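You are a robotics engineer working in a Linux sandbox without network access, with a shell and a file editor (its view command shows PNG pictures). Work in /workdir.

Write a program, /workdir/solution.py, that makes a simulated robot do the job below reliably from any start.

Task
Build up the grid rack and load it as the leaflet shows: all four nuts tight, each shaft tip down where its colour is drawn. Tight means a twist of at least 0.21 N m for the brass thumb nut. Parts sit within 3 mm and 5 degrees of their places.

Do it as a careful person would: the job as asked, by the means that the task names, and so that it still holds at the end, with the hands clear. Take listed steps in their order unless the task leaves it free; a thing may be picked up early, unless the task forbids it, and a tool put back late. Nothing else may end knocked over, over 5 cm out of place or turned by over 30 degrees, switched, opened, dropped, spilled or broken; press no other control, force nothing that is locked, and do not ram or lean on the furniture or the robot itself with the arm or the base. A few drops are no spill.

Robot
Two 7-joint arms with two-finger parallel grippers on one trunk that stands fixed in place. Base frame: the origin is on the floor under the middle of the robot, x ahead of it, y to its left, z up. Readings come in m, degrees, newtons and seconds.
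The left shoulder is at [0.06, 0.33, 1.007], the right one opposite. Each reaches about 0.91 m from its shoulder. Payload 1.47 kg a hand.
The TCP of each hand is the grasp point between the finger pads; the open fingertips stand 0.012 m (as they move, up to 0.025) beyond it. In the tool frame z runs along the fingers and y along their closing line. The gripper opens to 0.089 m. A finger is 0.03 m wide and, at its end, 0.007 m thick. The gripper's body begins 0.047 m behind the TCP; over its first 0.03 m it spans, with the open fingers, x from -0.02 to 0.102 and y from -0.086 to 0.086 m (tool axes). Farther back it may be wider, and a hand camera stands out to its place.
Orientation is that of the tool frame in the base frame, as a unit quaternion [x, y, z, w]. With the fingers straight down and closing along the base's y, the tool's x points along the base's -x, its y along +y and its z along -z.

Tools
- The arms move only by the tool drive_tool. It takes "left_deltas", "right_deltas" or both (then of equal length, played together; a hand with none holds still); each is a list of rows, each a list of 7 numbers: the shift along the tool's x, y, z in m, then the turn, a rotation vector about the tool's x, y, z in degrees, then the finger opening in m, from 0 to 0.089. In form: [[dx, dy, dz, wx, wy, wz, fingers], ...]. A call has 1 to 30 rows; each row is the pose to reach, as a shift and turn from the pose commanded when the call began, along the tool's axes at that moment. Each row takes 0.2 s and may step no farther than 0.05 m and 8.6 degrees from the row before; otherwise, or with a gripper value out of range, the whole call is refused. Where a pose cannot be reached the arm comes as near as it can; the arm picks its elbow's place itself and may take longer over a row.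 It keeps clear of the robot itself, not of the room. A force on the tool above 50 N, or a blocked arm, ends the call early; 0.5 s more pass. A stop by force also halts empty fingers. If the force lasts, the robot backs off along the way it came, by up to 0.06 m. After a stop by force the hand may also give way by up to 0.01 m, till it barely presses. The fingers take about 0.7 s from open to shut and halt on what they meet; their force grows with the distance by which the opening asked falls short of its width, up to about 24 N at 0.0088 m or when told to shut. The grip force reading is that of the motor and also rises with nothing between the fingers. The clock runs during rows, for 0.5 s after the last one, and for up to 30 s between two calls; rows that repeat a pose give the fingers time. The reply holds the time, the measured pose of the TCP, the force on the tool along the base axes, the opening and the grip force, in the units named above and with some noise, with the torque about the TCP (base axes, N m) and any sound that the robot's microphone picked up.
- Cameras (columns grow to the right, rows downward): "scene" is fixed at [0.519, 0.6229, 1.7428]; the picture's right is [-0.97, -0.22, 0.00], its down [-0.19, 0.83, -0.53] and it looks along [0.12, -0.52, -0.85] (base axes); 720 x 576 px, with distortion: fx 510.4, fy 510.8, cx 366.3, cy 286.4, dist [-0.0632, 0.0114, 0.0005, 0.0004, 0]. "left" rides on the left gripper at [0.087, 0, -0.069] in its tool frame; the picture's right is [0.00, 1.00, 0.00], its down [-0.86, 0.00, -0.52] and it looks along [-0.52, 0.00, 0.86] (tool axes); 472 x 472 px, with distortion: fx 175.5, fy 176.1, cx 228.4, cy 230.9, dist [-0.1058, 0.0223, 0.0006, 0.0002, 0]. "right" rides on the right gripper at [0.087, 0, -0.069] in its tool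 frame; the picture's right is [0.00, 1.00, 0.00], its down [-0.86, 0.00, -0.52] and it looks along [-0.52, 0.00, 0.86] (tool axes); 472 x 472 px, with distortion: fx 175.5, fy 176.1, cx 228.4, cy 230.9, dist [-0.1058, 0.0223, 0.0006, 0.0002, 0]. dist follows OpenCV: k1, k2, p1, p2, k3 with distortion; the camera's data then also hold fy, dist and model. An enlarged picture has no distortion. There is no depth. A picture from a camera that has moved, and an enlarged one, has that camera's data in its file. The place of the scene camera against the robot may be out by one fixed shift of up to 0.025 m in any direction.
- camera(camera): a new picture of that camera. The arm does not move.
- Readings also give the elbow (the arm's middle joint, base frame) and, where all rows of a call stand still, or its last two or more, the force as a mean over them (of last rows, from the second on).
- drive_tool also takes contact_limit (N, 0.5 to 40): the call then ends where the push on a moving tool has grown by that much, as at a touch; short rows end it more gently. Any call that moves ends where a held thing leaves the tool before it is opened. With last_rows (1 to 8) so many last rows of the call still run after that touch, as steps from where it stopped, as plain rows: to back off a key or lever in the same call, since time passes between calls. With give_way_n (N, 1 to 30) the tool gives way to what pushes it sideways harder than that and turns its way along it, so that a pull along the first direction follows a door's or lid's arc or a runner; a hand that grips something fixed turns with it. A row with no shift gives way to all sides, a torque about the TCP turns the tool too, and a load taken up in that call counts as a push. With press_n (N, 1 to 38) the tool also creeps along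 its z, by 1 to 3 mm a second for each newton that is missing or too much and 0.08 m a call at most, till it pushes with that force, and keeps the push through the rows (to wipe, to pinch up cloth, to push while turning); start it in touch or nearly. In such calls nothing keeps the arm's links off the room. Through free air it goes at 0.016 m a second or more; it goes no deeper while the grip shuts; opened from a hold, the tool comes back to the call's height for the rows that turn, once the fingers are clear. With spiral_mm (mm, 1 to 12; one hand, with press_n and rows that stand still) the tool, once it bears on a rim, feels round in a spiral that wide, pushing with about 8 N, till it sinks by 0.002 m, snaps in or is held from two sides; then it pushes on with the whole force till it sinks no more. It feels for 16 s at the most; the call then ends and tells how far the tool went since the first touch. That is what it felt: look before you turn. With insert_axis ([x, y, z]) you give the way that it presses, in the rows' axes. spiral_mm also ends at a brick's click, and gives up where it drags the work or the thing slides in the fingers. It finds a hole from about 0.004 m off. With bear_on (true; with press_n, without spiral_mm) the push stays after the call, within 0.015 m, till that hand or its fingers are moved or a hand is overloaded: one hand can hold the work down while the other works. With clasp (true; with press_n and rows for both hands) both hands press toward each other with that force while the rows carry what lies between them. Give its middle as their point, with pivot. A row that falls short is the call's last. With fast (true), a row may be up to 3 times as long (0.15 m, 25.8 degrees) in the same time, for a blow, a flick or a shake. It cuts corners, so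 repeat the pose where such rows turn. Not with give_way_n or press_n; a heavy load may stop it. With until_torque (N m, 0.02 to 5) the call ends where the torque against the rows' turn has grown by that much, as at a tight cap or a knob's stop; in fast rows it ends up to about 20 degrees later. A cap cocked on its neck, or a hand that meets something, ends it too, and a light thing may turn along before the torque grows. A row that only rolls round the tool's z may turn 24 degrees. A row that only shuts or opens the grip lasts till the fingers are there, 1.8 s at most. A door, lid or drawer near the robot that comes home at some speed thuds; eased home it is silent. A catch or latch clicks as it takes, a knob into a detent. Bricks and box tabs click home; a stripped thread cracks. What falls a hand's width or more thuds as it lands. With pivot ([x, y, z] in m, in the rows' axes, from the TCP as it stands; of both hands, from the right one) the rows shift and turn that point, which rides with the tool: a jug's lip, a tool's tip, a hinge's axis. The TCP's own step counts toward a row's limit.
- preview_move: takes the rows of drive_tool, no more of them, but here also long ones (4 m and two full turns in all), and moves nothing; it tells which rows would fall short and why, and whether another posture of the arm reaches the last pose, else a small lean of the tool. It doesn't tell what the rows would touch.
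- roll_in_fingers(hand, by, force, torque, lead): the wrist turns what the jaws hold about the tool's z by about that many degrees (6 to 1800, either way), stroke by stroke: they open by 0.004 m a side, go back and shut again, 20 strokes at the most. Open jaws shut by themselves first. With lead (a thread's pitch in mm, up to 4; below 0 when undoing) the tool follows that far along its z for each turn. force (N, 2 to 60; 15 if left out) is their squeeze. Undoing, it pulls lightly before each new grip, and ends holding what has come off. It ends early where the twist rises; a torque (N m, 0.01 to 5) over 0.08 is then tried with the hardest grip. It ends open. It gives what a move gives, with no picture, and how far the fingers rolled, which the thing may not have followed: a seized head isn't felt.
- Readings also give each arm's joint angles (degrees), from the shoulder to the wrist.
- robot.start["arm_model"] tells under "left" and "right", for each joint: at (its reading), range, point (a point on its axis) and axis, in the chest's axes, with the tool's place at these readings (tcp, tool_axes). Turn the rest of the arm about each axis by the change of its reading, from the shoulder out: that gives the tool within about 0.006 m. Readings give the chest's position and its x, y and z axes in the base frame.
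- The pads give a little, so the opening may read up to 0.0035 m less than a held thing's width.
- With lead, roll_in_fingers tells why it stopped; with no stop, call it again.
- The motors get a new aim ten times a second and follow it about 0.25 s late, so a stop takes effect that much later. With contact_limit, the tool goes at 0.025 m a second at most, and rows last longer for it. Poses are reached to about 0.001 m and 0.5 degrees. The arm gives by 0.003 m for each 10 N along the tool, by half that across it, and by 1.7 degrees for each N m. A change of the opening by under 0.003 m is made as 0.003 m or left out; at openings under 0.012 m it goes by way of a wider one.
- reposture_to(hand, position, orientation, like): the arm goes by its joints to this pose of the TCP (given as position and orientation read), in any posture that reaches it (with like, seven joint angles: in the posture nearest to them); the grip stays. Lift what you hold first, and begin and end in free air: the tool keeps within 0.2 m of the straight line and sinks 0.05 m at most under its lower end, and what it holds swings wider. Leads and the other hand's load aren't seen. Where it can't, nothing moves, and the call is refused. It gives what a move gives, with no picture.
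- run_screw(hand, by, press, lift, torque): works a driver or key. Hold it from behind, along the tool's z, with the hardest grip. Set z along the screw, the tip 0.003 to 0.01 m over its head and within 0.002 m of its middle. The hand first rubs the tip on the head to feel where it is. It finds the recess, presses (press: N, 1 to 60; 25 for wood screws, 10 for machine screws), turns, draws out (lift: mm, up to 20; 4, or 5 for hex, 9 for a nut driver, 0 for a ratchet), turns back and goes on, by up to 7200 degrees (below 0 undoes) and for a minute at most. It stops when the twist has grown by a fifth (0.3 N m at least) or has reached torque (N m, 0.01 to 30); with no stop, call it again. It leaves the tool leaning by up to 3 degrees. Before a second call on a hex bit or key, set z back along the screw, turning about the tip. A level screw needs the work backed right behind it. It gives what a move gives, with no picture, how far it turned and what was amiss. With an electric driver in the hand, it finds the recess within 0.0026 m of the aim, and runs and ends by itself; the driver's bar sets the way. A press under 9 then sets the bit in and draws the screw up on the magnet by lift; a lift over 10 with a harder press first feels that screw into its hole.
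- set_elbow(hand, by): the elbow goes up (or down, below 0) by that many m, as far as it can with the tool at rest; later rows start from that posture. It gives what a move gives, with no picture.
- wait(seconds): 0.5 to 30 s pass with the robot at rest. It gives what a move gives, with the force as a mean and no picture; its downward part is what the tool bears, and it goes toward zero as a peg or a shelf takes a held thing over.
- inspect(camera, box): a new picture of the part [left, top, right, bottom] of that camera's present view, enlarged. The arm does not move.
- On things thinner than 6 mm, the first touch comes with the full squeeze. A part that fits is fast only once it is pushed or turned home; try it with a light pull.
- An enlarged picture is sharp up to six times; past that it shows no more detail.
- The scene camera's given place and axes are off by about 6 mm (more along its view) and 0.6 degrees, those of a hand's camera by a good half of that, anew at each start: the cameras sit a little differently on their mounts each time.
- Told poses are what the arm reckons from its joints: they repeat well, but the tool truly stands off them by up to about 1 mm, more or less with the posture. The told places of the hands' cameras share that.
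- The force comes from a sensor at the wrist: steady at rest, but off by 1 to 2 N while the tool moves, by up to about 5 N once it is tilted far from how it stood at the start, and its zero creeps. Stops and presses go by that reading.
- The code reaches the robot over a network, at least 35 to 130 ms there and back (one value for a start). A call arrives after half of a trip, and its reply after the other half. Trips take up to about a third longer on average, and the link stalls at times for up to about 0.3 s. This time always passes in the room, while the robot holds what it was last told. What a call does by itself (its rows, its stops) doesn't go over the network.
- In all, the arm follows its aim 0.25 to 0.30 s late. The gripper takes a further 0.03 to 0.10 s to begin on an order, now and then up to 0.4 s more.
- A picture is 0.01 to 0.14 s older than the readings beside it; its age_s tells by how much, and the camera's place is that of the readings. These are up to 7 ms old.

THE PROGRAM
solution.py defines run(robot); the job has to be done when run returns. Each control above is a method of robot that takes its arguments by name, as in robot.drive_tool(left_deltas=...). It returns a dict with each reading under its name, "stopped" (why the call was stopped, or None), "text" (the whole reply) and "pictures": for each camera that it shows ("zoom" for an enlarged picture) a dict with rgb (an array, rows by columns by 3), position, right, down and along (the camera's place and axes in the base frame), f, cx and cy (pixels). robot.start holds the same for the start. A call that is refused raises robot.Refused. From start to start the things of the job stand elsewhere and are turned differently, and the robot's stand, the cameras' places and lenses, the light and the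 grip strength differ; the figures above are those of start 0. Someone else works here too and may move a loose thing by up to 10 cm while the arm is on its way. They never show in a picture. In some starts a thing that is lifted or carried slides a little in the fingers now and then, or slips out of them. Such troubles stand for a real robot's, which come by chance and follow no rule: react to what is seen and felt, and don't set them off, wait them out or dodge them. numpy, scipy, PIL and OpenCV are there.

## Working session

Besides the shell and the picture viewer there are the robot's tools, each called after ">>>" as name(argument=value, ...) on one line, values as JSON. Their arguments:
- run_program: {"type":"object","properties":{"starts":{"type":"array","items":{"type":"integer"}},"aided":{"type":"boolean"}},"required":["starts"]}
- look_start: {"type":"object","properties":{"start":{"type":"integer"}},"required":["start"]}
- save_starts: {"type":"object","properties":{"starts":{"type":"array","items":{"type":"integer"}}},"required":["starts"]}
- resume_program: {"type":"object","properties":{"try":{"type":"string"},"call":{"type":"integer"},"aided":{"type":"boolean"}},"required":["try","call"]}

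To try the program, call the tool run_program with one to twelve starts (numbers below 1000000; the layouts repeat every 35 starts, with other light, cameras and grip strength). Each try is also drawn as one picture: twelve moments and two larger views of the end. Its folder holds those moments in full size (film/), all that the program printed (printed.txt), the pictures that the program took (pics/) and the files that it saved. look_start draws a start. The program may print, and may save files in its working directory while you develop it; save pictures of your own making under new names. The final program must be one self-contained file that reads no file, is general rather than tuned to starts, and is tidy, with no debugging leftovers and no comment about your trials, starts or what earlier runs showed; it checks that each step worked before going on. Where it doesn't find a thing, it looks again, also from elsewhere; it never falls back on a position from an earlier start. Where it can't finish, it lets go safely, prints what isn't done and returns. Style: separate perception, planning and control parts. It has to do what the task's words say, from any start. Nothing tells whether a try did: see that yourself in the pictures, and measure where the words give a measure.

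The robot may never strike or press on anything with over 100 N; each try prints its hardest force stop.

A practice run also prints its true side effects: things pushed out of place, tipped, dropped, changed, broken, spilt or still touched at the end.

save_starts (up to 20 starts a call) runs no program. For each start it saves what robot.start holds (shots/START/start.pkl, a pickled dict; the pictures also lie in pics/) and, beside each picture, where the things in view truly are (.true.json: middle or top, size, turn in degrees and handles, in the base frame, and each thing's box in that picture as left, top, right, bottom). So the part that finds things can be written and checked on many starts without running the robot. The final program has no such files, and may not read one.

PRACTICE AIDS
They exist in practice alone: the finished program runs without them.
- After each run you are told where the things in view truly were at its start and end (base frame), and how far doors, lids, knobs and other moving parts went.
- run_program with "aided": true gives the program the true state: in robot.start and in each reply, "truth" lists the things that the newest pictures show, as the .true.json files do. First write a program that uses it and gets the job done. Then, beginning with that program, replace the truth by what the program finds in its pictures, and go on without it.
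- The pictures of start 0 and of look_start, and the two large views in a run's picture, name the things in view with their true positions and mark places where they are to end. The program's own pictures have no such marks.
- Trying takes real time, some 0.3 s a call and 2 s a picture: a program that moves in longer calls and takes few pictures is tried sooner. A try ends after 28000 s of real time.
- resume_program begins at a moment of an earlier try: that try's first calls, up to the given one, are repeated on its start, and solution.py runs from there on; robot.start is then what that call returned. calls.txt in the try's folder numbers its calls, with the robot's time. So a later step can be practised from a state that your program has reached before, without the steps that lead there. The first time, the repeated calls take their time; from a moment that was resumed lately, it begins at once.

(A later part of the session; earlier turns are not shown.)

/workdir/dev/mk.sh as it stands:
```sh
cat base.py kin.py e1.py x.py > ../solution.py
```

```bash
cd /workdir && ls -la . src dev && cat src/mk.sh && cat src/a_head.py
```

```text
.:
total 196
drwxr-xr-x 10 agent agent   4096 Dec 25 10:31 .
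drwxr-xr-x 22 root  root    4096 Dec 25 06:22 ..
drwxr-xr-x  2 agent agent   4096 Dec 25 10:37 __pycache__
drwxr-xr-x  2 agent agent   4096 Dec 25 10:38 dev
-rw-r--r--  1 agent agent    785 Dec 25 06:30 mont.py
drwxr-xr-x  3 agent agent   4096 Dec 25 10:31 old
drwxr-xr-x  2 agent agent   4096 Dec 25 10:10 pics
drwxr-xr-x 41 agent agent   4096 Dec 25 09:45 runs
drwxr-xr-x 22 agent agent   4096 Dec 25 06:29 shots
-rw-r--r--  1 agent agent 115846 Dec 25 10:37 solution.py
drwxr-xr-x  3 agent agent   4096 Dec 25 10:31 src
drwxr-xr-x  3 agent agent   4096 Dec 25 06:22 start0
-rw-r--r--  1 agent agent    504 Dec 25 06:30 t2.py
-rw-r--r--  1 agent agent  27971 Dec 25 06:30 truth.txt

dev:
total 156
drwxr-xr-x  2 agent agent 4096 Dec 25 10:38 .
drwxr-xr-x 10 agent agent 4096 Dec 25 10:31 ..
-rw-r--r--  1 agent agent 2756 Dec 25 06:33 base.py
-rw-r--r--  1 agent agent 2499 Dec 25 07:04 dbg.py
-rw-r--r--  1 agent agent 2358 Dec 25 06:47 e1.py
-rw-r--r--  1 agent agent 1307 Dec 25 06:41 fit1.py
-rw-r--r--  1 agent agent 1069 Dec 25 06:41 fit2.py
-rw-r--r--  1 agent agent 1262 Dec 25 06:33 geo.py
-rw-r--r--  1 agent agent 1326 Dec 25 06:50 iktest.py
-rw-r--r--  1 agent agent 1095 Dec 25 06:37 kin.py
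-rw-r--r--  1 agent agent  521 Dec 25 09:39 lg.py
-rw-r--r--  1 agent agent  509 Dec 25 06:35 m.py
-rw-r--r--  1 agent agent   47 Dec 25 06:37 mk.sh
-rw-r--r--  1 agent agent 5012 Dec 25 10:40 mock.py
-rw-r--r--  1 agent agent 1704 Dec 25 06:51 ov.py
-rw-r--r--  1 agent agent  352 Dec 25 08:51 t1.py
-rw-r--r--  1 agent agent 1218 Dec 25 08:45 t2.py
-rw-r--r--  1 agent agent 1713 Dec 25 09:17 t3.py
-rw-r--r--  1 agent agent 1194 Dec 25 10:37 t4.py
-rw-r--r--  1 agent agent  442 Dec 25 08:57 t5.py
-rw-r--r--  1 agent agent 1019 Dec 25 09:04 t6.py
-rw-r--r--  1 agent agent  792 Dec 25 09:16 t7.py
-rw-r--r--  1 agent agent 1098 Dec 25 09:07 t8.py
-rw-r--r--  1 agent agent  879 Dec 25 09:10 t9.py
-rw-r--r--  1 agent agent 4245 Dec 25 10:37 tk.py
-rw-r--r--  1 agent agent 2226 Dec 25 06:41 vis.py
-rw-r--r--  1 agent agent  474 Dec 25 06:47 x.py
-rw-r--r--  1 agent agent  272 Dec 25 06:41 x0.npy
-rw-r--r--  1 agent agent 1984 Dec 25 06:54 x1.py
-rw-r--r--  1 agent agent 1616 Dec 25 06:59 x2.py
-rw-r--r--  1 agent agent 1174 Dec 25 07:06 x3.py
-rw-r--r--  1 agent agent 1311 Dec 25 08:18 x4.py
-rw-r--r--  1 agent agent 1248 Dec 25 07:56 x5.py
-rw-r--r--  1 agent agent 1812 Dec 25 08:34 x6.py
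-rw-r--r--  1 agent agent 1817 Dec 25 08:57 x7.py
-rw-r--r--  1 agent agent 3448 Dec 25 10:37 y.py
-rw-r--r--  1 agent agent 2908 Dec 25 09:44 y1.py

src:
total 132
drwxr-xr-x  3 agent agent  4096 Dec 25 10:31 .
drwxr-xr-x 10 agent agent  4096 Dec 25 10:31 ..
drwxr-xr-x  2 agent agent  4096 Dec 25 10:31 __pycache__
-rw-r--r--  1 agent agent  6734 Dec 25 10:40 a_head.py
-rw-r--r--  1 agent agent 28063 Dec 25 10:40 b_see.py
-rw-r--r--  1 agent agent 34323 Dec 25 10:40 c_plan.py
-rw-r--r--  1 agent agent 10272 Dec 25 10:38 d_control.py
-rw-r--r--  1 agent agent 31213 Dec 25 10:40 e_job.py
-rw-r--r--  1 agent agent   172 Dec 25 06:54 mk.sh
cd /workdir/src
if [ -n "$1" ]; then cat [a-f]_*.py ../dev/dbg.py ../dev/$1 > ../solution.py; else cat [a-f]_*.py > ../solution.py; fi
python3 -m py_compile ../solution.py
"""Builds the grid rack and loads it as the leaflet shows.

The file has four parts: perception (pictures to places), planning (places to
tool poses and arm postures), control (poses to robot calls) and the job.
Lengths are in metres, angles in degrees, forces in newtons.
"""
import copy
import itertools
from collections import namedtuple
from dataclasses import dataclass

import cv2
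import numpy as np
from scipy.ndimage import maximum_filter1d
from scipy.optimize import least_squares
from scipy.sparse import csr_matrix
from scipy.sparse.csgraph import dijkstra
from scipy.spatial import cKDTree
from scipy.spatial.transform import Rotation

# ---------------------------------------------------------------------------
# Sizes of the parts. The rack's frame has its origin in the middle of the
# lower plate's top face, x toward the back row and y to the left.
# ---------------------------------------------------------------------------
PLATE_HALF = (0.090, 0.135)
PLATE_THICKNESS = 0.003
PLATE_STAND_HEIGHT = 0.022
CELLS = [(i * 0.0413, j * 0.0792) for i in (1, -1) for j in (-1, 0, 1)]
CORNERS = [(i * 0.074, j * 0.119) for i in (1, -1) for j in (-1, 1)]
SQUARE_HALF = 0.0143
CELL_RADIUS = 0.0223
CORNER_HOLE_RADIUS = 0.0052
NEST_HALF = (0.100, 0.165)
NEST_DEPTH = 0.037
TABLE_DEPTH = 0.040
TABLE_FRONT = -0.22
STUD_RADIUS = 0.004
STUD_TOP_RADIUS = 0.0032
STUD_HEIGHT = 0.126
SPACER_RADIUS = 0.0113
SPACER_MOUTH_RADIUS = 0.0055
SPACER_BORE_RADIUS = 0.0045
SPACER_LENGTH = 0.106
SPACER_STAND_HEIGHT = 0.006
DECK_HEIGHT = SPACER_LENGTH + PLATE_THICKNESS
NUT_RADIUS = 0.014
NUT_BORE_RADIUS = 0.0049
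NUT_DISC = 0.0085
NUT_BOSS_RADIUS = 0.0075
NUT_HEIGHT = 0.015
SHAFT_LENGTH = 0.180
HEAD_RADIUS = 0.022
HEAD_LENGTH = 0.049
BODY_RADIUS = 0.016
# A part's frame has its origin in the middle of its top face and z pointing out of it.
# A round stretch is given by two depths under that face and a radius.
SHAFT_CAP = (0.0, 0.0073, 0.0222)
SHAFT_WAIST = (0.010, 0.025, 0.0196)
SHAFT_BAND = (0.028, 0.039, 0.0222)
SHAFT_BODY = (0.060, 0.095, 0.0158)
SHAFT_TIP = (0.154, 0.180, 0.007)
# The leaflet's board leans back; its view from above is drawn to scale.
LEAFLET_SLANT = 60.0
LEAFLET_HALF = (0.152, 0.212)
LEAFLET_MIDDLE_FROM_MAP = (0.087, 0.151)
MAP_HEIGHT = 0.060
MAP_SCALE = 0.277

# The hand, in the tool frame.
FINGER_HALF_WIDTH = 0.015
FINGER_THICKNESS = 0.007
FULL_OPENING = 0.089
CAMERA_IN_TOOL = np.array([0.087, 0.0, -0.069])

SIDES = ("left", "right")
UP = np.array([0.0, 0.0, 1.0])

Pose = namedtuple("Pose", "p R")
Kind = namedtuple("Kind", "name colour length stretches")

PLATE = Kind("grid plate", "steel", PLATE_THICKNESS, ())
SPACER = Kind("spacer", "steel", SPACER_LENGTH, ((0.0, SPACER_LENGTH, SPACER_RADIUS),))
NUT = Kind("nut", "brass", NUT_HEIGHT, ((0.0, NUT_DISC, NUT_RADIUS), (NUT_DISC, NUT_HEIGHT, NUT_BOSS_RADIUS)))
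SHAFTS = {colour: Kind(f"{colour} shaft", colour, SHAFT_LENGTH,
                       ((0.0, 0.060, HEAD_RADIUS), SHAFT_BODY, (0.095, 0.154, 0.013), SHAFT_TIP))
          for colour in ("red", "blue")}


@dataclass(eq=False)
class Part:
    kind: Kind
    pose: Pose

    @property
    def middle(self):
        return at(self.pose, 0, 0, -self.kind.length / 2)

    @property
    def lean(self):
        return np.degrees(np.arccos(np.clip(self.pose.R[2, 2], -1, 1)))

    def reversed(self):
        """The same part with its other end taken for the top."""
        return Part(self.kind, pointing(at(self.pose, 0, 0, -self.kind.length), -self.pose.R[:, 2]))


class Failure(Exception):
    """A step could not be done."""


def unit(vector):
    vector = np.asarray(vector, float)
    return vector / np.linalg.norm(vector)


def rotation(axis, degrees):
    return Rotation.from_rotvec(unit(axis) * np.radians(degrees)).as_matrix()


def heading(vector):
    return np.degrees(np.arctan2(vector[1], vector[0]))


def level(yaw):
    """The level unit vector with this heading."""
    return np.array([np.cos(np.radians(yaw)), np.sin(np.radians(yaw)), 0.0])


def wrapped(degrees, period=360.0):
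    return (degrees + period / 2) % period - period / 2


def angle_between(first, second):
    return np.degrees(Rotation.from_matrix(first.T @ second).magnitude())


def upright(position, yaw):
    return Pose(np.asarray(position, float), rotation(UP, yaw))


def pointing(position, axis):
    """The frame with this z axis and a level y axis."""
    lean = np.degrees(np.arctan2(np.hypot(axis[0], axis[1]), axis[2]))
    return Pose(np.asarray(position, float), rotation(UP, heading(axis)) @ rotation([0, 1, 0], lean))


def at(frame, x, y, z=0.0):
    """A point of a frame, in base coordinates."""
    return frame.p + frame.R @ np.array([x, y, z])


def shifted(pose, shift):
    return Pose(pose.p + shift, pose.R)


def turned(pose, centre, axis, degrees):
    turn = rotation(axis, degrees)
    return Pose(centre + turn @ (pose.p - centre), turn @ pose.R)


def nudged(pose, change):
    """A pose after a shift and a rotation vector (radians) in its own axes."""
    return Pose(pose.p + pose.R @ change[:3], pose.R @ cv2.Rodrigues(np.array(change[3:6], float))[0])


def compose(first, second):
    return Pose(first.p + second.p @ first.R.T, first.R @ second.R)


def inverse(pose):
    return Pose(-pose.R.T @ pose.p, pose.R.T)


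def stacked(poses):
    """Many poses as one, for the functions that work on many at once."""
    return Pose(np.array([pose.p for pose in poses]), np.array([pose.R for pose in poses]))


def among(many, index):
    return Pose(many.p[index], many.R[index])


def blend(start, end, share):
    turn = Rotation.from_matrix(start.R.T @ end.R).as_rotvec()
    return Pose(start.p + (end.p - start.p) * share, start.R @ Rotation.from_rotvec(turn * share).as_matrix())


def between(start, end, step, angle):
    """Poses that lead from start to end in even steps, without the start."""
    count = max(1, np.linalg.norm(end.p - start.p) / step, angle_between(start.R, end.R) / angle)
    return [blend(start, end, share) for share in np.linspace(0, 1, int(np.ceil(count)) + 1)[1:]]


def along(poses, step, angle):
    """The way through the poses in even steps, without the first pose."""
    return [pose for a, b in zip(poses, poses[1:]) for pose in between(a, b, step, angle)]


def nearest_on(way, pose):
    """The pose on a way that lies nearest to the given one."""
    vectors = np.array([[*each.p, *0.1 * each.R.ravel()] for each in (*way, pose)])
    spans, offsets = np.diff(vectors[:-1], axis=0), vectors[-1] - vectors[:-2]
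    shares = np.clip((spans * offsets).sum(1) / ((spans ** 2).sum(1) + 1e-12), 0, 1)
    k = np.linalg.norm(offsets - spans * shares[:, None], axis=1).argmin()
    return blend(way[k], way[k + 1], shares[k])
```

```bash
cd /workdir && cat src/b_see.py
```

```text
# ---------------------------------------------------------------------------
# Perception
# ---------------------------------------------------------------------------
# Hue, its spread, the least and the most saturation, and the least brightness.
COLOURS = {"red": (355, 16, 0.5, 1, 0.13), "blue": (222, 20, 0.45, 1, 0.13), "orange": (23, 10, 0.55, 1, 0.13),
           "brass": (48, 13, 0.33, 1, 0.13), "steel": (0, 180, 0, 0.17, 0.3)}


def colour_mask(rgb, name):
    hue, spread, least, most, brightness = COLOURS[name]
    h, s, v = cv2.split(cv2.cvtColor(np.nan_to_num(rgb).astype(np.float32) / 255, cv2.COLOR_RGB2HSV))
    return (np.abs(wrapped(h - hue)) <= spread) & (s >= least) & (s <= most) & (v > brightness)


class View:
    """A picture with its camera's corrected place, and the spheres that block its sight."""

    def __init__(self, picture, mount, blockers):
        self.rgb = picture["rgb"].astype(np.float32)
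        axes = np.array([picture["right"], picture["down"], picture["along"]], float).T
        self.told = Pose(np.array(picture["position"], float), Rotation.from_matrix(axes).as_matrix())
        self.focal = np.array([picture["f"], picture.get("fy", picture["f"])], float)
        self.centre = np.array([picture["cx"], picture["cy"]], float) - 0.5
        self.lens = np.array(picture.get("dist", np.zeros(5)), float)
        self.size = np.array(self.rgb.shape[1::-1])
        self.blockers = blockers
        self.pose = nudged(self.told, mount)

    def project(self, points):
        local = (points - self.pose.p) @ self.pose.R
        depth = np.maximum(local[..., 2], 1e-3)
        x, y = local[..., 0] / depth, local[..., 1] / depth
        k1, k2, p1, p2, k3 = self.lens
        r2 = np.minimum(x * x + y * y, 6.0)
        radial = 1 + r2 * (k1 + r2 * (k2 + r2 * k3))
        return np.stack([x * radial + 2 * p1 * x * y + p2 * (r2 + 2 * x * x),
                         y * radial + 2 * p2 * x * y + p1 * (r2 + 2 * y * y)], -1) * self.focal + self.centre

    def rays(self, pixels):
        flat = cv2.undistortPoints(((pixels - self.centre) / self.focal)[:, None], np.eye(3), self.lens)[:, 0]
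        return np.column_stack([flat, np.ones(len(flat))]) @ self.pose.R.T

    def at_height(self, pixels, height):
        """Where the pixels' lines of sight meet level planes."""
        rays = self.rays(pixels)
        return self.pose.p + rays * ((height - self.pose.p[2]) / np.minimum(rays[:, 2], -1e-3))[:, None]

    def scale(self, points):
        """Pixels to the metre at these points."""
        return self.focal[0] / np.maximum((points - self.pose.p) @ self.pose.R[:, 2], 1e-3)

    def shows(self, points):
        pixels = self.project(points)
        inside = ((pixels > 2) & (pixels < self.size - 3)).all(-1)
        sight, centres = points - self.pose.p, self.blockers[:, :3] - self.pose.p
        share = np.clip(sight @ centres.T / (sight ** 2).sum(1, keepdims=True), 0, 1)
        miss = np.linalg.norm(share[:, :, None] * sight[:, None] - centres, axis=2)
        return inside & (miss > self.blockers[:, 3]).all(1)

    def sample(self, pixels):
        pixels = pixels.astype(np.float32)
        return cv2.remap(self.rgb, pixels[..., 0], pixels[..., 1], cv2.INTER_LINEAR, borderValue=(np.nan,) * 3)

    def only(self, colour):
        """The same view with nothing in it but one colour."""
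        view = copy.copy(self)
        view.rgb = cv2.GaussianBlur(np.dstack([colour_mask(self.rgb, colour)] * 3) * np.float32(255), (0, 0), 0.8)
        return view

    def within(self, frame):
        """The same view in the coordinates of another frame."""
        view = copy.copy(self)
        view.pose = compose(inverse(frame), self.pose)
        return view

    def colours(self, points):
        return self.sample(self.project(points)[None])

    def share_of(self, colour, points):
        """Which part of the points that the view shows has this colour."""
        shown = self.shows(points)
        return colour_mask(self.colours(points), colour)[0][shown].sum() / max(1, shown.sum())

    def from_above(self, centre, half, step):
        """The level plane round centre, redrawn with x down the rows, and each cell's point."""
        x, y = (np.arange(-round(h / step), round(h / step) + 1) * step for h in half)
        points = centre + np.stack(np.meshgrid(x, y, [0.0], indexing="ij"), -1)[:, :, 0]
        return self.sample(self.project(points)), points


# An outline is an array of rows: a point of an edge, and the direction along that edge.
def ring(radius, centre=(0.0, 0.0), z=0.0, count=36):
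    turn = np.arange(count) * 2 * np.pi / count
    outward = np.column_stack([np.cos(turn), np.sin(turn), np.zeros(count)])
    return np.hstack([outward * radius + [*centre, z], np.cross(UP, outward)])


def rectangle(half, centre=(0.0, 0.0), counts=(6, 6)):
    rows = []
    for sign in (-1, 1):
        rows += [[x * half[0], sign * half[1], 0, -sign, 0, 0] for x in np.linspace(-0.8, 0.8, counts[0])]
        rows += [[sign * half[0], y * half[1], 0, 0, sign, 0] for y in np.linspace(-0.8, 0.8, counts[1])]
    return np.array(rows) + [*centre, 0, 0, 0, 0]


def hole(outline):
    return outline * [1, 1, 1, -1, -1, -1]


RACK_OUTLINE = np.vstack([rectangle(PLATE_HALF, counts=(20, 20))]
                         + [hole(rectangle([SQUARE_HALF] * 2, cell)) for cell in CELLS])
PLATE_OUTLINE = np.vstack([rectangle(PLATE_HALF, counts=(24, 24))] + [hole(ring(CELL_RADIUS, cell)) for cell in CELLS]
                          + [hole(ring(CORNER_HOLE_RADIUS, corner, count=16)) for corner in CORNERS])
STUD_OUTLINE = ring(STUD_TOP_RADIUS)
BORE_OUTLINE = ring(SPACER_BORE_RADIUS)
SPACER_OUTLINE = np.vstack([ring(SPACER_RADIUS - 0.0003), ring(SPACER_MOUTH_RADIUS)])
NUT_OUTLINE = np.vstack([ring(NUT_RADIUS - 0.0002), ring(NUT_BORE_RADIUS, count=24)])
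CAP_OUTLINE = ring(HEAD_RADIUS, z=-0.003, count=60)
LYING_SPACER_OUTLINE = rectangle((SPACER_LENGTH / 2, SPACER_RADIUS), counts=(24, 6))
NEST_POINTS = rectangle(np.array(NEST_HALF) - 0.004, counts=(12, 12))[:, :3] - UP * NEST_DEPTH


def placed(pose, points):
    return pose.p + points[:, :3] @ pose.R.T


def edge_field(image):
    """Each cell's edge direction with its angle doubled; strong edges have length one."""
    dx, dy = (np.nan_to_num(cv2.Sobel(image, cv2.CV_32F, *order)) / 8 for order in ((0, 1), (1, 0)))
    xx, yy, xy = (cv2.GaussianBlur(part.sum(2), (0, 0), 0.7) for part in (dx * dx, dy * dy, dx * dy))
    return np.dstack([xx - yy, 2 * xy]) / (xx + yy + 40)[..., None]


def matches(view, outline, centre, half, step, rises=(0.0,), yaws=(0.0,), least=0.3):
    """Upright poses near centre at which the view shows the outline, as (score, pose), best first."""
    reach = int(np.linalg.norm(outline[:, :2], axis=1).max() / step) + 2
    templates = []
    for yaw in yaws:
        cells = np.round(placed(upright([0, 0, 0], yaw), outline)[:, :2] / step).astype(int) + reach
        doubled = 2 * (np.arctan2(outline[:, 4], outline[:, 3]) + np.radians(yaw + 90))
        template = np.zeros((2 * reach + 1, 2 * reach + 1, 2), np.float32)
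        np.add.at(template, tuple(cells.T), np.column_stack([np.cos(doubled), np.sin(doubled)]) / len(outline))
        templates.append(template)
    found = []
    for rise in rises:
        image, points = view.from_above(centre + UP * rise, np.array(half) + reach * step, step)
        field = edge_field(image)
        scores = np.array([cv2.matchTemplate(field, template, cv2.TM_CCORR) for template in templates])
        best = scores.max(0)
        peaks = (best > least) & (best == cv2.dilate(best, np.ones((reach, reach), np.uint8)))
        found += [(best[i, j], upright(points[i + reach, j + reach], yaws[scores[:, i, j].argmax()]))
                  for i, j in zip(*np.nonzero(peaks))]
    return sorted(found, key=lambda match: -match[0])


Edges = namedtuple("Edges", "view points pixels normals sought")


def find_edges(view, outline, pose, reach):
    """The strongest edge within reach across each point of the outline that the view shows."""
    outline = outline[view.shows(placed(pose, outline))]
    if not len(outline):
        return Edges(view, outline[:, :3], np.zeros((0, 2)), np.zeros((0, 2)), 0)
    points = placed(pose, outline)
    pixels = view.project(points)
    tangents = view.project(points + outline[:, 3:] @ pose.R.T * 1e-4) - pixels
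    normals = tangents[:, ::-1] * [1, -1] / (np.linalg.norm(tangents, axis=1, keepdims=True) + 1e-9)
    span = max(3.0, reach * np.median(view.scale(points)))
    offsets = np.linspace(-span, span, 2 * int(span * 1.5) + 1)
    profiles = view.sample(pixels[:, None] + normals[:, None] * offsets[:, None])
    slopes = cv2.GaussianBlur(profiles[:, 2:] - profiles[:, :-2], (7, 1), 1.2) / (offsets[2] - offsets[0])
    strength = np.nan_to_num(np.linalg.norm(slopes, axis=2))
    peak = (np.sqrt(strength) * (1 - 0.4 * (offsets[1:-1] / span) ** 2)).argmax(1)
    top = strength[np.arange(len(peak)), peak]
    weight = np.maximum(0, strength - 0.6 * top[:, None]) * (np.abs(np.arange(len(offsets) - 2) - peak[:, None]) < 5)
    shift = weight @ offsets[1:-1] / (weight.sum(1) + 1e-9)
    good = (top > 3.0) & (peak > 0) & (peak < len(offsets) - 3)
    return Edges(view, outline[good, :3], (pixels + normals * shift[:, None])[good], normals[good], len(outline))


def edge_misses(edges, pose):
    """How far, in metres, the outline at this pose lies from the edges."""
    points = placed(pose, edges.points)
    return ((edges.view.project(points) - edges.pixels) * edges.normals).sum(1) / edges.view.scale(points)


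def agreement(found, pose):
    """Which part of the points sought lies on an edge."""
    hits = sum((np.abs(edge_misses(edges, pose)) < 0.0003 + 0.7 / edges.view.scale(pose.p)).sum() for edges in found)
    return hits / max(20, sum(edges.sought for edges in found))


def fit(views, outline, guess, freedom, reach):
    """The pose at which the outline best lies on the views' edges, and how well it does.

    freedom holds how far each of the six coordinates may be off the guess (metres and
    degrees in the thing's own axes). The outline may be a function of view and pose."""
    freedom = np.array([*freedom[:3], *np.radians(freedom[3:])])
    free = np.eye(6)[freedom > 0] * freedom
    change = np.zeros(len(free))
    for span in np.geomspace(reach, 0.0008, 5):
        pose = nudged(guess, change @ free)
        found = [find_edges(view, outline(view, pose) if callable(outline) else outline, pose, span) for view in views]

        def misses(trial):
            moved = nudged(guess, trial @ free)
            return np.concatenate([edge_misses(edges, moved) * 4 / span for edges in found] + [0.3 * trial])

        change = least_squares(misses, change, bounds=(-1, 1), loss="cauchy", xtol=1e-4, ftol=1e-4).x
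    pose = nudged(guess, change @ free)
    return pose, agreement(found, pose)


def find_rack(view, centre, half, rise, yaws):
    """The rack's frame: the plate with square holes that has the orange base round it."""
    for _, pose in matches(view, RACK_OUTLINE, centre, half, 0.003, np.arange(-rise, rise + 0.001, 0.02), yaws)[:12]:
        if view.share_of("orange", placed(pose, NEST_POINTS)) > 0.2:
            pose, quality = fit([view], RACK_OUTLINE, pose, (0.02, 0.02, 0.04, 0, 0, 5), 0.006)
            if quality > 0.5:
                return pose
    return None


def calibrate(views, rack):
    """One camera's mounting error and the rack's frame from views all round the rack."""
    change = np.zeros(10)
    spread = np.array([0.004] * 3 + [0.008] * 3 + [0.05] * 3 + [0.1])

    def apply(trial):
        for view in views:
            view.pose = nudged(view.told, trial[:6] * spread[:6])
        return nudged(rack, np.insert(trial[6:] * spread[6:], 3, [0, 0]))

    for span in (0.012, 0.008, 0.005, 0.003, 0.002, 0.0015):
        pose = apply(change)
        found = [find_edges(view, RACK_OUTLINE, pose, span) for view in views]

        def misses(trial):
            moved = apply(trial)
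            return np.concatenate([edge_misses(edges, moved) * 4 / span for edges in found] + [0.5 * trial])

        change = least_squares(misses, change, loss="cauchy", xtol=1e-5, ftol=1e-5).x
    pose = apply(change)
    return change[:6] * spread[:6], pose, agreement(found, pose)


def blobs(mask, least):
    """The pixels, as columns and rows, of each patch of a mask."""
    count, labels, stats, _ = cv2.connectedComponentsWithStats(mask.astype(np.uint8))
    return [np.argwhere(labels == k)[:, ::-1].astype(float) for k in range(1, count) if stats[k, 4] >= least]


def find_map(view):
    """The leaflet's view from above: the colours of its discs and their pixels, in the order of CELLS."""
    discs = [(colour, patch.mean(0), len(patch))
             for colour in SHAFTS for patch in blobs(colour_mask(view.rgb, colour), 5)]
    cells = np.array(CELLS)
    ends = np.array([(x, y * 0.15) for x in (-0.05, 0, 0.05) for y in (-1, 1)])
    gaps = (cells[:, None] + cells[None]).reshape(-1, 2) / 2
    gaps = gaps[np.linalg.norm(gaps[:, None] - cells, axis=2).min(1) > 0.03]
    for _, middle, area in discs:
        group = sorted((disc for disc in discs if 0.5 < disc[2] / area < 2), key=lambda disc: np.linalg.norm(disc[1] - middle))[:6]
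        if len(group) < 6:
            continue
        sights = view.rays(np.array([disc[1] for disc in group]))
        leftward = unit(np.cross(UP, sights.mean(0)))
        flat = (sights / np.linalg.norm(sights, axis=1, keepdims=True)) @ np.array([np.cross(unit(sights.mean(0)), leftward), leftward]).T
        flat -= flat.mean(0)
        lengthwise = np.linalg.svd(flat)[2][0]
        lengthwise *= np.sign(lengthwise[1])
        order = np.argsort(-flat @ [lengthwise[1], -lengthwise[0]]).reshape(2, 3)
        order = np.take_along_axis(order, np.argsort((flat @ lengthwise)[order], axis=1), 1).ravel()
        pixels = np.array([group[k][1] for k in order])
        warp = cv2.findHomography(cells, pixels)[0]
        if warp is None:
            continue
        at_cells, at_ends, at_gaps = (cv2.perspectiveTransform(spots[None], warp) for spots in (cells, ends, gaps))
        if (np.abs(at_cells - pixels).max() < 0.2 * np.sqrt(area) + 0.3
                and colour_mask(view.sample(at_ends), "orange").mean() > 0.6
                and not any(colour_mask(view.sample(at_gaps), colour).any() for colour in SHAFTS)):
            return [group[k][0] for k in order], pixels
    return None


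def leaflet_frame(view, pixels, table):
    """The middle of the leaflet's board, with x up its slope and y to the left, from the map's discs."""
    rises = np.array(CELLS)[:, 0] * MAP_SCALE * np.sin(np.radians(LEAFLET_SLANT))
    discs = view.at_height(pixels, table + MAP_HEIGHT + rises)
    yaw = heading(np.array(CELLS)[:, 1] @ (discs - discs.mean(0))) - 90
    chart = Pose(discs.mean(0), rotation(UP, yaw) @ rotation([0, 1, 0], -LEAFLET_SLANT))
    return Pose(at(chart, *LEAFLET_MIDDLE_FROM_MAP), chart.R)


def apart(parts):
    """The parts without those that take up the place of an earlier one."""
    kept = []
    for part in parts:
        if all(other.kind != part.kind or np.linalg.norm(part.middle - other.middle) > 1.3 * part.kind.stretches[0][2]
               for other in kept):
            kept.append(part)
    return kept


def locate(view, outline, guess, within, rise=0.0):
    """A level, round face that lies within a distance of the guess, or None; rise is its play in height."""
    step = max(np.linalg.norm(outline[:, :2], axis=1).max() / 20, 1 / view.scale(guess))
    rises = np.linspace(-rise, rise, 2 * int(rise / 0.004) + 1) if rise > 0.004 else [0.0]
    found = matches(view, outline, guess, (within, within), step, rises, least=0.4)
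    if not found:
        return None
    return fit([view], outline, found[0][1], (within, within, rise, 0, 0, 0), max(2 * step, 0.001))[0].p


def find_top(view, kind, guess, within, rise=0.0, plugged=False):
    """The middle of an upright part's top face near the guess, or None; plugged if a stud stands out of it."""
    if kind.colour in SHAFTS:
        return locate(view.only(kind.colour), CAP_OUTLINE, guess, within, rise)
    outline = NUT_OUTLINE if kind == NUT else SPACER_OUTLINE
    top = locate(view, outline[:36] if plugged else outline, guess, within, rise)
    if top is None or (kind == NUT and view.share_of("brass", placed(upright(top, 0.0), ring(0.0095))) < 0.5):
        return None
    return top


def plate_outline(view, pose):
    """The grid plate's edges without those whose wall faces the camera and so shows a second edge."""
    toward = (view.pose.p - pose.p) @ pose.R - PLATE_OUTLINE[:, :3]
    return PLATE_OUTLINE[(toward * np.cross(PLATE_OUTLINE[:, 3:], UP)).sum(1) < 0.08 * toward[:, 2]]


def fit_plate(view, guesses):
    """The frame of the grid plate's top face near the first of the guesses that leads to it, or None."""
    best, least = None, 0.35
    for guess in guesses:
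        pose, quality = fit([view], plate_outline, guess, (0.015, 0.015, 0.025, 10, 10, 6), 0.008)
        if quality > least:
            best, least = pose, quality
        if quality > 0.55:
            break
    return best


def find_plate(view, centre, half, rises, slopes=((0, 0),)):
    """The frame of the grid plate's top face, in planes that slope by these angles about x and y."""
    for about_x, about_y in slopes:
        plane = Pose(centre, rotation([1, 0, 0], about_x) @ rotation([0, 1, 0], about_y))
        found = matches(view.within(plane), PLATE_OUTLINE, np.zeros(3), half, 0.004, rises, np.arange(-90, 90, 4))
        pose = fit_plate(view, [compose(plane, pose) for _, pose in found[:2]])
        if pose is not None:
            return pose
    return None


def find_spacers(view, centre, half):
    """The spacers that stand near centre, with their tops at its height."""
    spacers = []
    for _, pose in matches(view, SPACER_OUTLINE, centre, half, 0.001, least=0.6)[:12]:
        pose, _ = fit([view], SPACER_OUTLINE, pose, (0.005, 0.005, 0, 0, 0, 0), 0.002)
        face, bore = (np.median(view.colours(placed(pose, ring(radius)))[0], axis=0) for radius in (0.0083, 0.0035))
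        if face.min() > 0.7 * face.max() and face.min() > 1.5 * bore.max():
            spacers.append(Part(SPACER, pose))
    return apart(spacers)


def find_nuts(view, floor):
    """The nuts that lie flat at the height floor."""
    nuts = []
    for patch in blobs(colour_mask(view.rgb, "brass"), 12):
        spots = view.at_height(patch, floor + NUT_HEIGHT)
        if 0.015 < np.ptp(spots, axis=0).max() < 0.09:
            for _, pose in matches(view, NUT_OUTLINE, spots.mean(0), np.ptp(spots, axis=0)[:2] / 2, 0.001)[:3]:
                pose, quality = fit([view], NUT_OUTLINE, pose, (0.01, 0.01, 0, 0, 0, 0), 0.005)
                if quality > 0.5 and view.share_of("brass", placed(pose, ring(0.0095))) > 0.6:
                    nuts.append(Part(NUT, pose))
    return apart(nuts)


def sideways(view, pose):
    """In a round part's frame: the camera's place, and unit vectors square to the axis toward it and aside."""
    eye = (view.pose.p - pose.p) @ pose.R
    toward = unit(eye * [1, 1, 0] + [1e-9, 0, 0])
    return eye, toward, np.array([-toward[1], toward[0], 0.0])


def flanks(sight, radius, depths):
    """The two straight borders of a round stretch."""
    eye, toward, aside = sight
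    near = min(0.9, radius / (eye @ toward + 1e-9))
    points = radius * (toward * near + np.outer([-1, 1], aside) * np.sqrt(1 - near ** 2))
    points = (points - np.multiply.outer(depths, [UP, UP])).reshape(-1, 3)
    return np.hstack([points, np.tile(UP, (len(points), 1))])


def arc(sight, radius, depth, span=1.0, count=15):
    """The part of a rim that lies on the camera's side, or with a radius below zero on the far side."""
    _, toward, aside = sight
    turn = np.linspace(-span, span, count)[:, None]
    return np.hstack([(toward * np.cos(turn) + aside * np.sin(turn)) * radius - UP * depth,
                      aside * np.cos(turn) - toward * np.sin(turn)])


def head_outline(view, pose):
    """The borders of the colour on a shaft's cap and band."""
    sight = eye, toward, _ = sideways(view, pose)
    radius = SHAFT_BAND[2]
    rows = [flanks(sight, radius, (0.003, 0.005)), arc(sight, radius, SHAFT_CAP[1])]
    if eye[2] > 0.6 * eye @ toward:
        rows.append(arc(sight, -radius, 0.003, 1.3))
    if abs(eye[2]) < 2 * eye @ toward:
        rows += [flanks(sight, radius, np.linspace(*SHAFT_BAND[:2], 7)[1:-1]),
                 arc(sight, radius, SHAFT_BAND[0]), arc(sight, radius, SHAFT_BAND[1])]
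    return np.vstack(rows)


def bush_outline(kind):
    """The outline of a spacer or a nut, as a function of view and pose."""
    _, length, radius = kind.stretches[0]
    top = NUT_OUTLINE if kind == NUT else SPACER_OUTLINE
    bottom = top - [0, 0, kind.length, 0, 0, 0]
    if kind == NUT:
        bottom = np.vstack([ring(radius, z=-length), ring(NUT_BOSS_RADIUS, z=-kind.length, count=24), bottom[36:]])

    def outline(view, pose):
        sight = eye, toward, _ = sideways(view, pose)
        level_with = eye[2] + np.array([0.0, length])
        rows = [arc(sight, radius, depth, 1.4) for depth, facing in zip((0.0, length), level_with * [1, -1])
                if -3 * eye @ toward < facing <= 0.2 * eye @ toward]
        rows += [face for face, facing in zip((top, bottom), level_with * [1, -1]) if facing > 0.2 * eye @ toward]
        if abs(level_with.mean()) < 3 * eye @ toward:
            rows.append(flanks(sight, radius, np.linspace(0, length, int(length / 0.003) + 3)[1:-1]))
        return np.vstack(rows)

    return outline


def traced(views, kind):
    """The views as a round part is best traced in them, and its outline there."""
    if kind.colour in SHAFTS:
        return [view.only(kind.colour) for view in views], head_outline
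    return views, bush_outline(kind)


def likeness(view, part):
    """How well the colours in the view suit a round part, up to one."""
    sight = sideways(view, part.pose)

    def share(colour, top, bottom, radius):
        points = np.vstack([arc(sight, radius, depth, 0.9, 5) for depth in np.linspace(top, bottom, 7)[1:-1]])
        return colour_mask(view.colours(placed(part.pose, points)), colour).mean()

    if part.kind.colour not in SHAFTS:
        return share(part.kind.colour, *part.kind.stretches[0][:2], 0.6 * part.kind.stretches[0][2])
    band, cap, waist, body = (share(part.kind.colour, *stretch) for stretch in (SHAFT_BAND, SHAFT_CAP, SHAFT_WAIST, SHAFT_BODY))
    return 0.4 * band + 0.3 * cap + 0.15 * (share("steel", *SHAFT_BODY) + share("steel", *SHAFT_TIP)) - waist - body


def refit(view, part):
    """The part where a close view shows it after a small shift, or None."""
    if part.kind == PLATE:
        pose = fit_plate(view, [part.pose])
        return None if pose is None else Part(PLATE, pose)
    if part.lean < 8:
        top = find_top(view, part.kind, part.pose.p, 0.008)
        return None if top is None else Part(part.kind, Pose(top, part.pose.R))
    freedom = (0, 0.01, 0.01, 15, 0, 0) if abs(part.lean - 90) < 45 else (0.008, 0.008, 0, 0, 0, 0)
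    pose, quality = fit(*traced([view], part.kind), part.pose, freedom, 0.004)
    return Part(part.kind, pose) if quality > 0.3 else None


def find_shafts(view, height):
    """The shafts that lie with their axes near this height."""
    found = []
    for kind in SHAFTS.values():
        for patch in blobs(colour_mask(view.rgb, kind.colour), 20):
            spots = view.at_height(patch, height + 0.7 * HEAD_RADIUS)
            if not 0.03 < np.ptp(spots, axis=0).max() < 0.075:
                continue
            band = np.append(spots.mean(0)[:2], height)
            across = heading(np.linalg.svd(spots - spots.mean(0), full_matrices=False)[2][0])
            axes = [level(across + side + turn) for side in (-90, 90) for turn in range(-30, 31, 10)]
            guess = max((Part(kind, pointing(band + axis * np.mean(SHAFT_BAND[:2]), axis)) for axis in axes),
                        key=lambda shaft: likeness(view, shaft))
            shaft = refit(view, guess) if likeness(view, guess) > 0.3 else None
            if shaft is not None and likeness(view, shaft) > 0.6:
                found.append(shaft)
    return apart(sorted(found, key=lambda shaft: -likeness(view, shaft)))


# A place in a view where a part may lie: points along the line of sight, and the depths
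# under the part's top face at which that line may meet its axis.
Sighting = namedtuple("Sighting", "line depths")


def sightings(view, kind, centre, radius, table):
    """Where a view may show a round part, however it lies."""
    if kind == SPACER:
        floor, half = np.append(centre[:2], table), (radius, radius)
        tops = matches(view, SPACER_OUTLINE, floor, half, 0.001, (0.08, 0.11, 0.145), least=0.5)
        sides = matches(view, LYING_SPACER_OUTLINE, floor, half, 0.002, (0.015, 0.045), np.arange(0, 180, 3), 0.45)
        spots = [(view.project(pose.p), depths) for found, depths in ((tops, (0.0,)), (sides, (SPACER_LENGTH / 2,)))
                 for _, pose in found[:12]]
    else:
        depths = (NUT_HEIGHT / 3,) if kind == NUT else (np.mean(SHAFT_BAND[:2]), np.mean(SHAFT_CAP[:2]))
        patches = sorted(blobs(colour_mask(view.rgb, kind.colour), 20), key=len, reverse=True)
        spots = [(patch.mean(0), depths) for patch in patches
                 if 0.015 < np.ptp(view.at_height(patch, table), axis=0).max() < 0.15]
    heights = table + np.arange(0.003, 0.235, 0.003)
    return [Sighting(view.at_height(np.tile(pixel, (len(heights), 1)), heights), depths) for pixel, depths in spots]


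def directions(count):
    """Unit vectors spread evenly over all sides, with straight up and straight down among them."""
    return [level(137.508 * k) * np.sqrt(1 - z * z) + UP * z for k, z in enumerate(np.linspace(1, -1, count))]


def edge_support(view, centre):
    """A function that tells how well the view's edges follow an outline at a pose, for each of many shifts."""
    shrink = min(1.0, 1 / (0.0011 * view.scale(centre)))
    field = edge_field(cv2.resize(view.rgb, None, fx=shrink, fy=shrink, interpolation=cv2.INTER_AREA))

    def support(outline, pose, shifts):
        points = placed(pose, outline)
        tangents = view.project(points + outline[:, 3:] @ pose.R.T * 1e-4) - view.project(points)
        doubled = -2 * np.arctan2(tangents[:, 1], tangents[:, 0])
        pixels = ((view.project(points + shifts[:, None]) + 0.5) * shrink - 0.5).astype(np.float32)
        edges = cv2.remap(field, pixels[..., 0], pixels[..., 1], cv2.INTER_LINEAR)
        return (edges[..., 0] @ np.cos(doubled) + edges[..., 1] @ np.sin(doubled)) / len(outline)

    return support


def measure(views, kind, sighting, table):
    """The round part, lying in any way, that views from several sides show at a sighting; or None."""
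    tinted, outline = traced(views, kind)
    centre = sighting.line[len(sighting.line) // 5]
    supports = [edge_support(view, centre) for view in tinted]
    seeds = []
    for axis, depth in itertools.product(directions(600 if kind == SPACER else 200), sighting.depths):
        pose = pointing(centre + axis * depth, axis)
        score = sum(support(outline(view, pose), pose, sighting.line - centre) for view, support in zip(tinted, supports))
        score[sighting.line[:, 2] + min(axis[2] * depth, axis[2] * (depth - kind.length)) < table - 0.005] = -np.inf
        seeds.append((score.max(), shifted(pose, sighting.line[score.argmax()] - centre)))
    best, least = None, 0.45
    for _, seed in sorted(seeds, key=lambda seed: -seed[0])[:8]:
        pose, quality = fit(tinted, outline, seed, (0.008, 0.008, 0.012, 20, 20, 0), 0.003)
        part = Part(kind, pointing(pose.p, pose.R[:, 2]))
        if quality > least and max(likeness(view, part) for view in views) > 0.5:
            best, least = part, quality
    return best.reversed() if best is not None and kind == SPACER and best.lean > 90 else best
```

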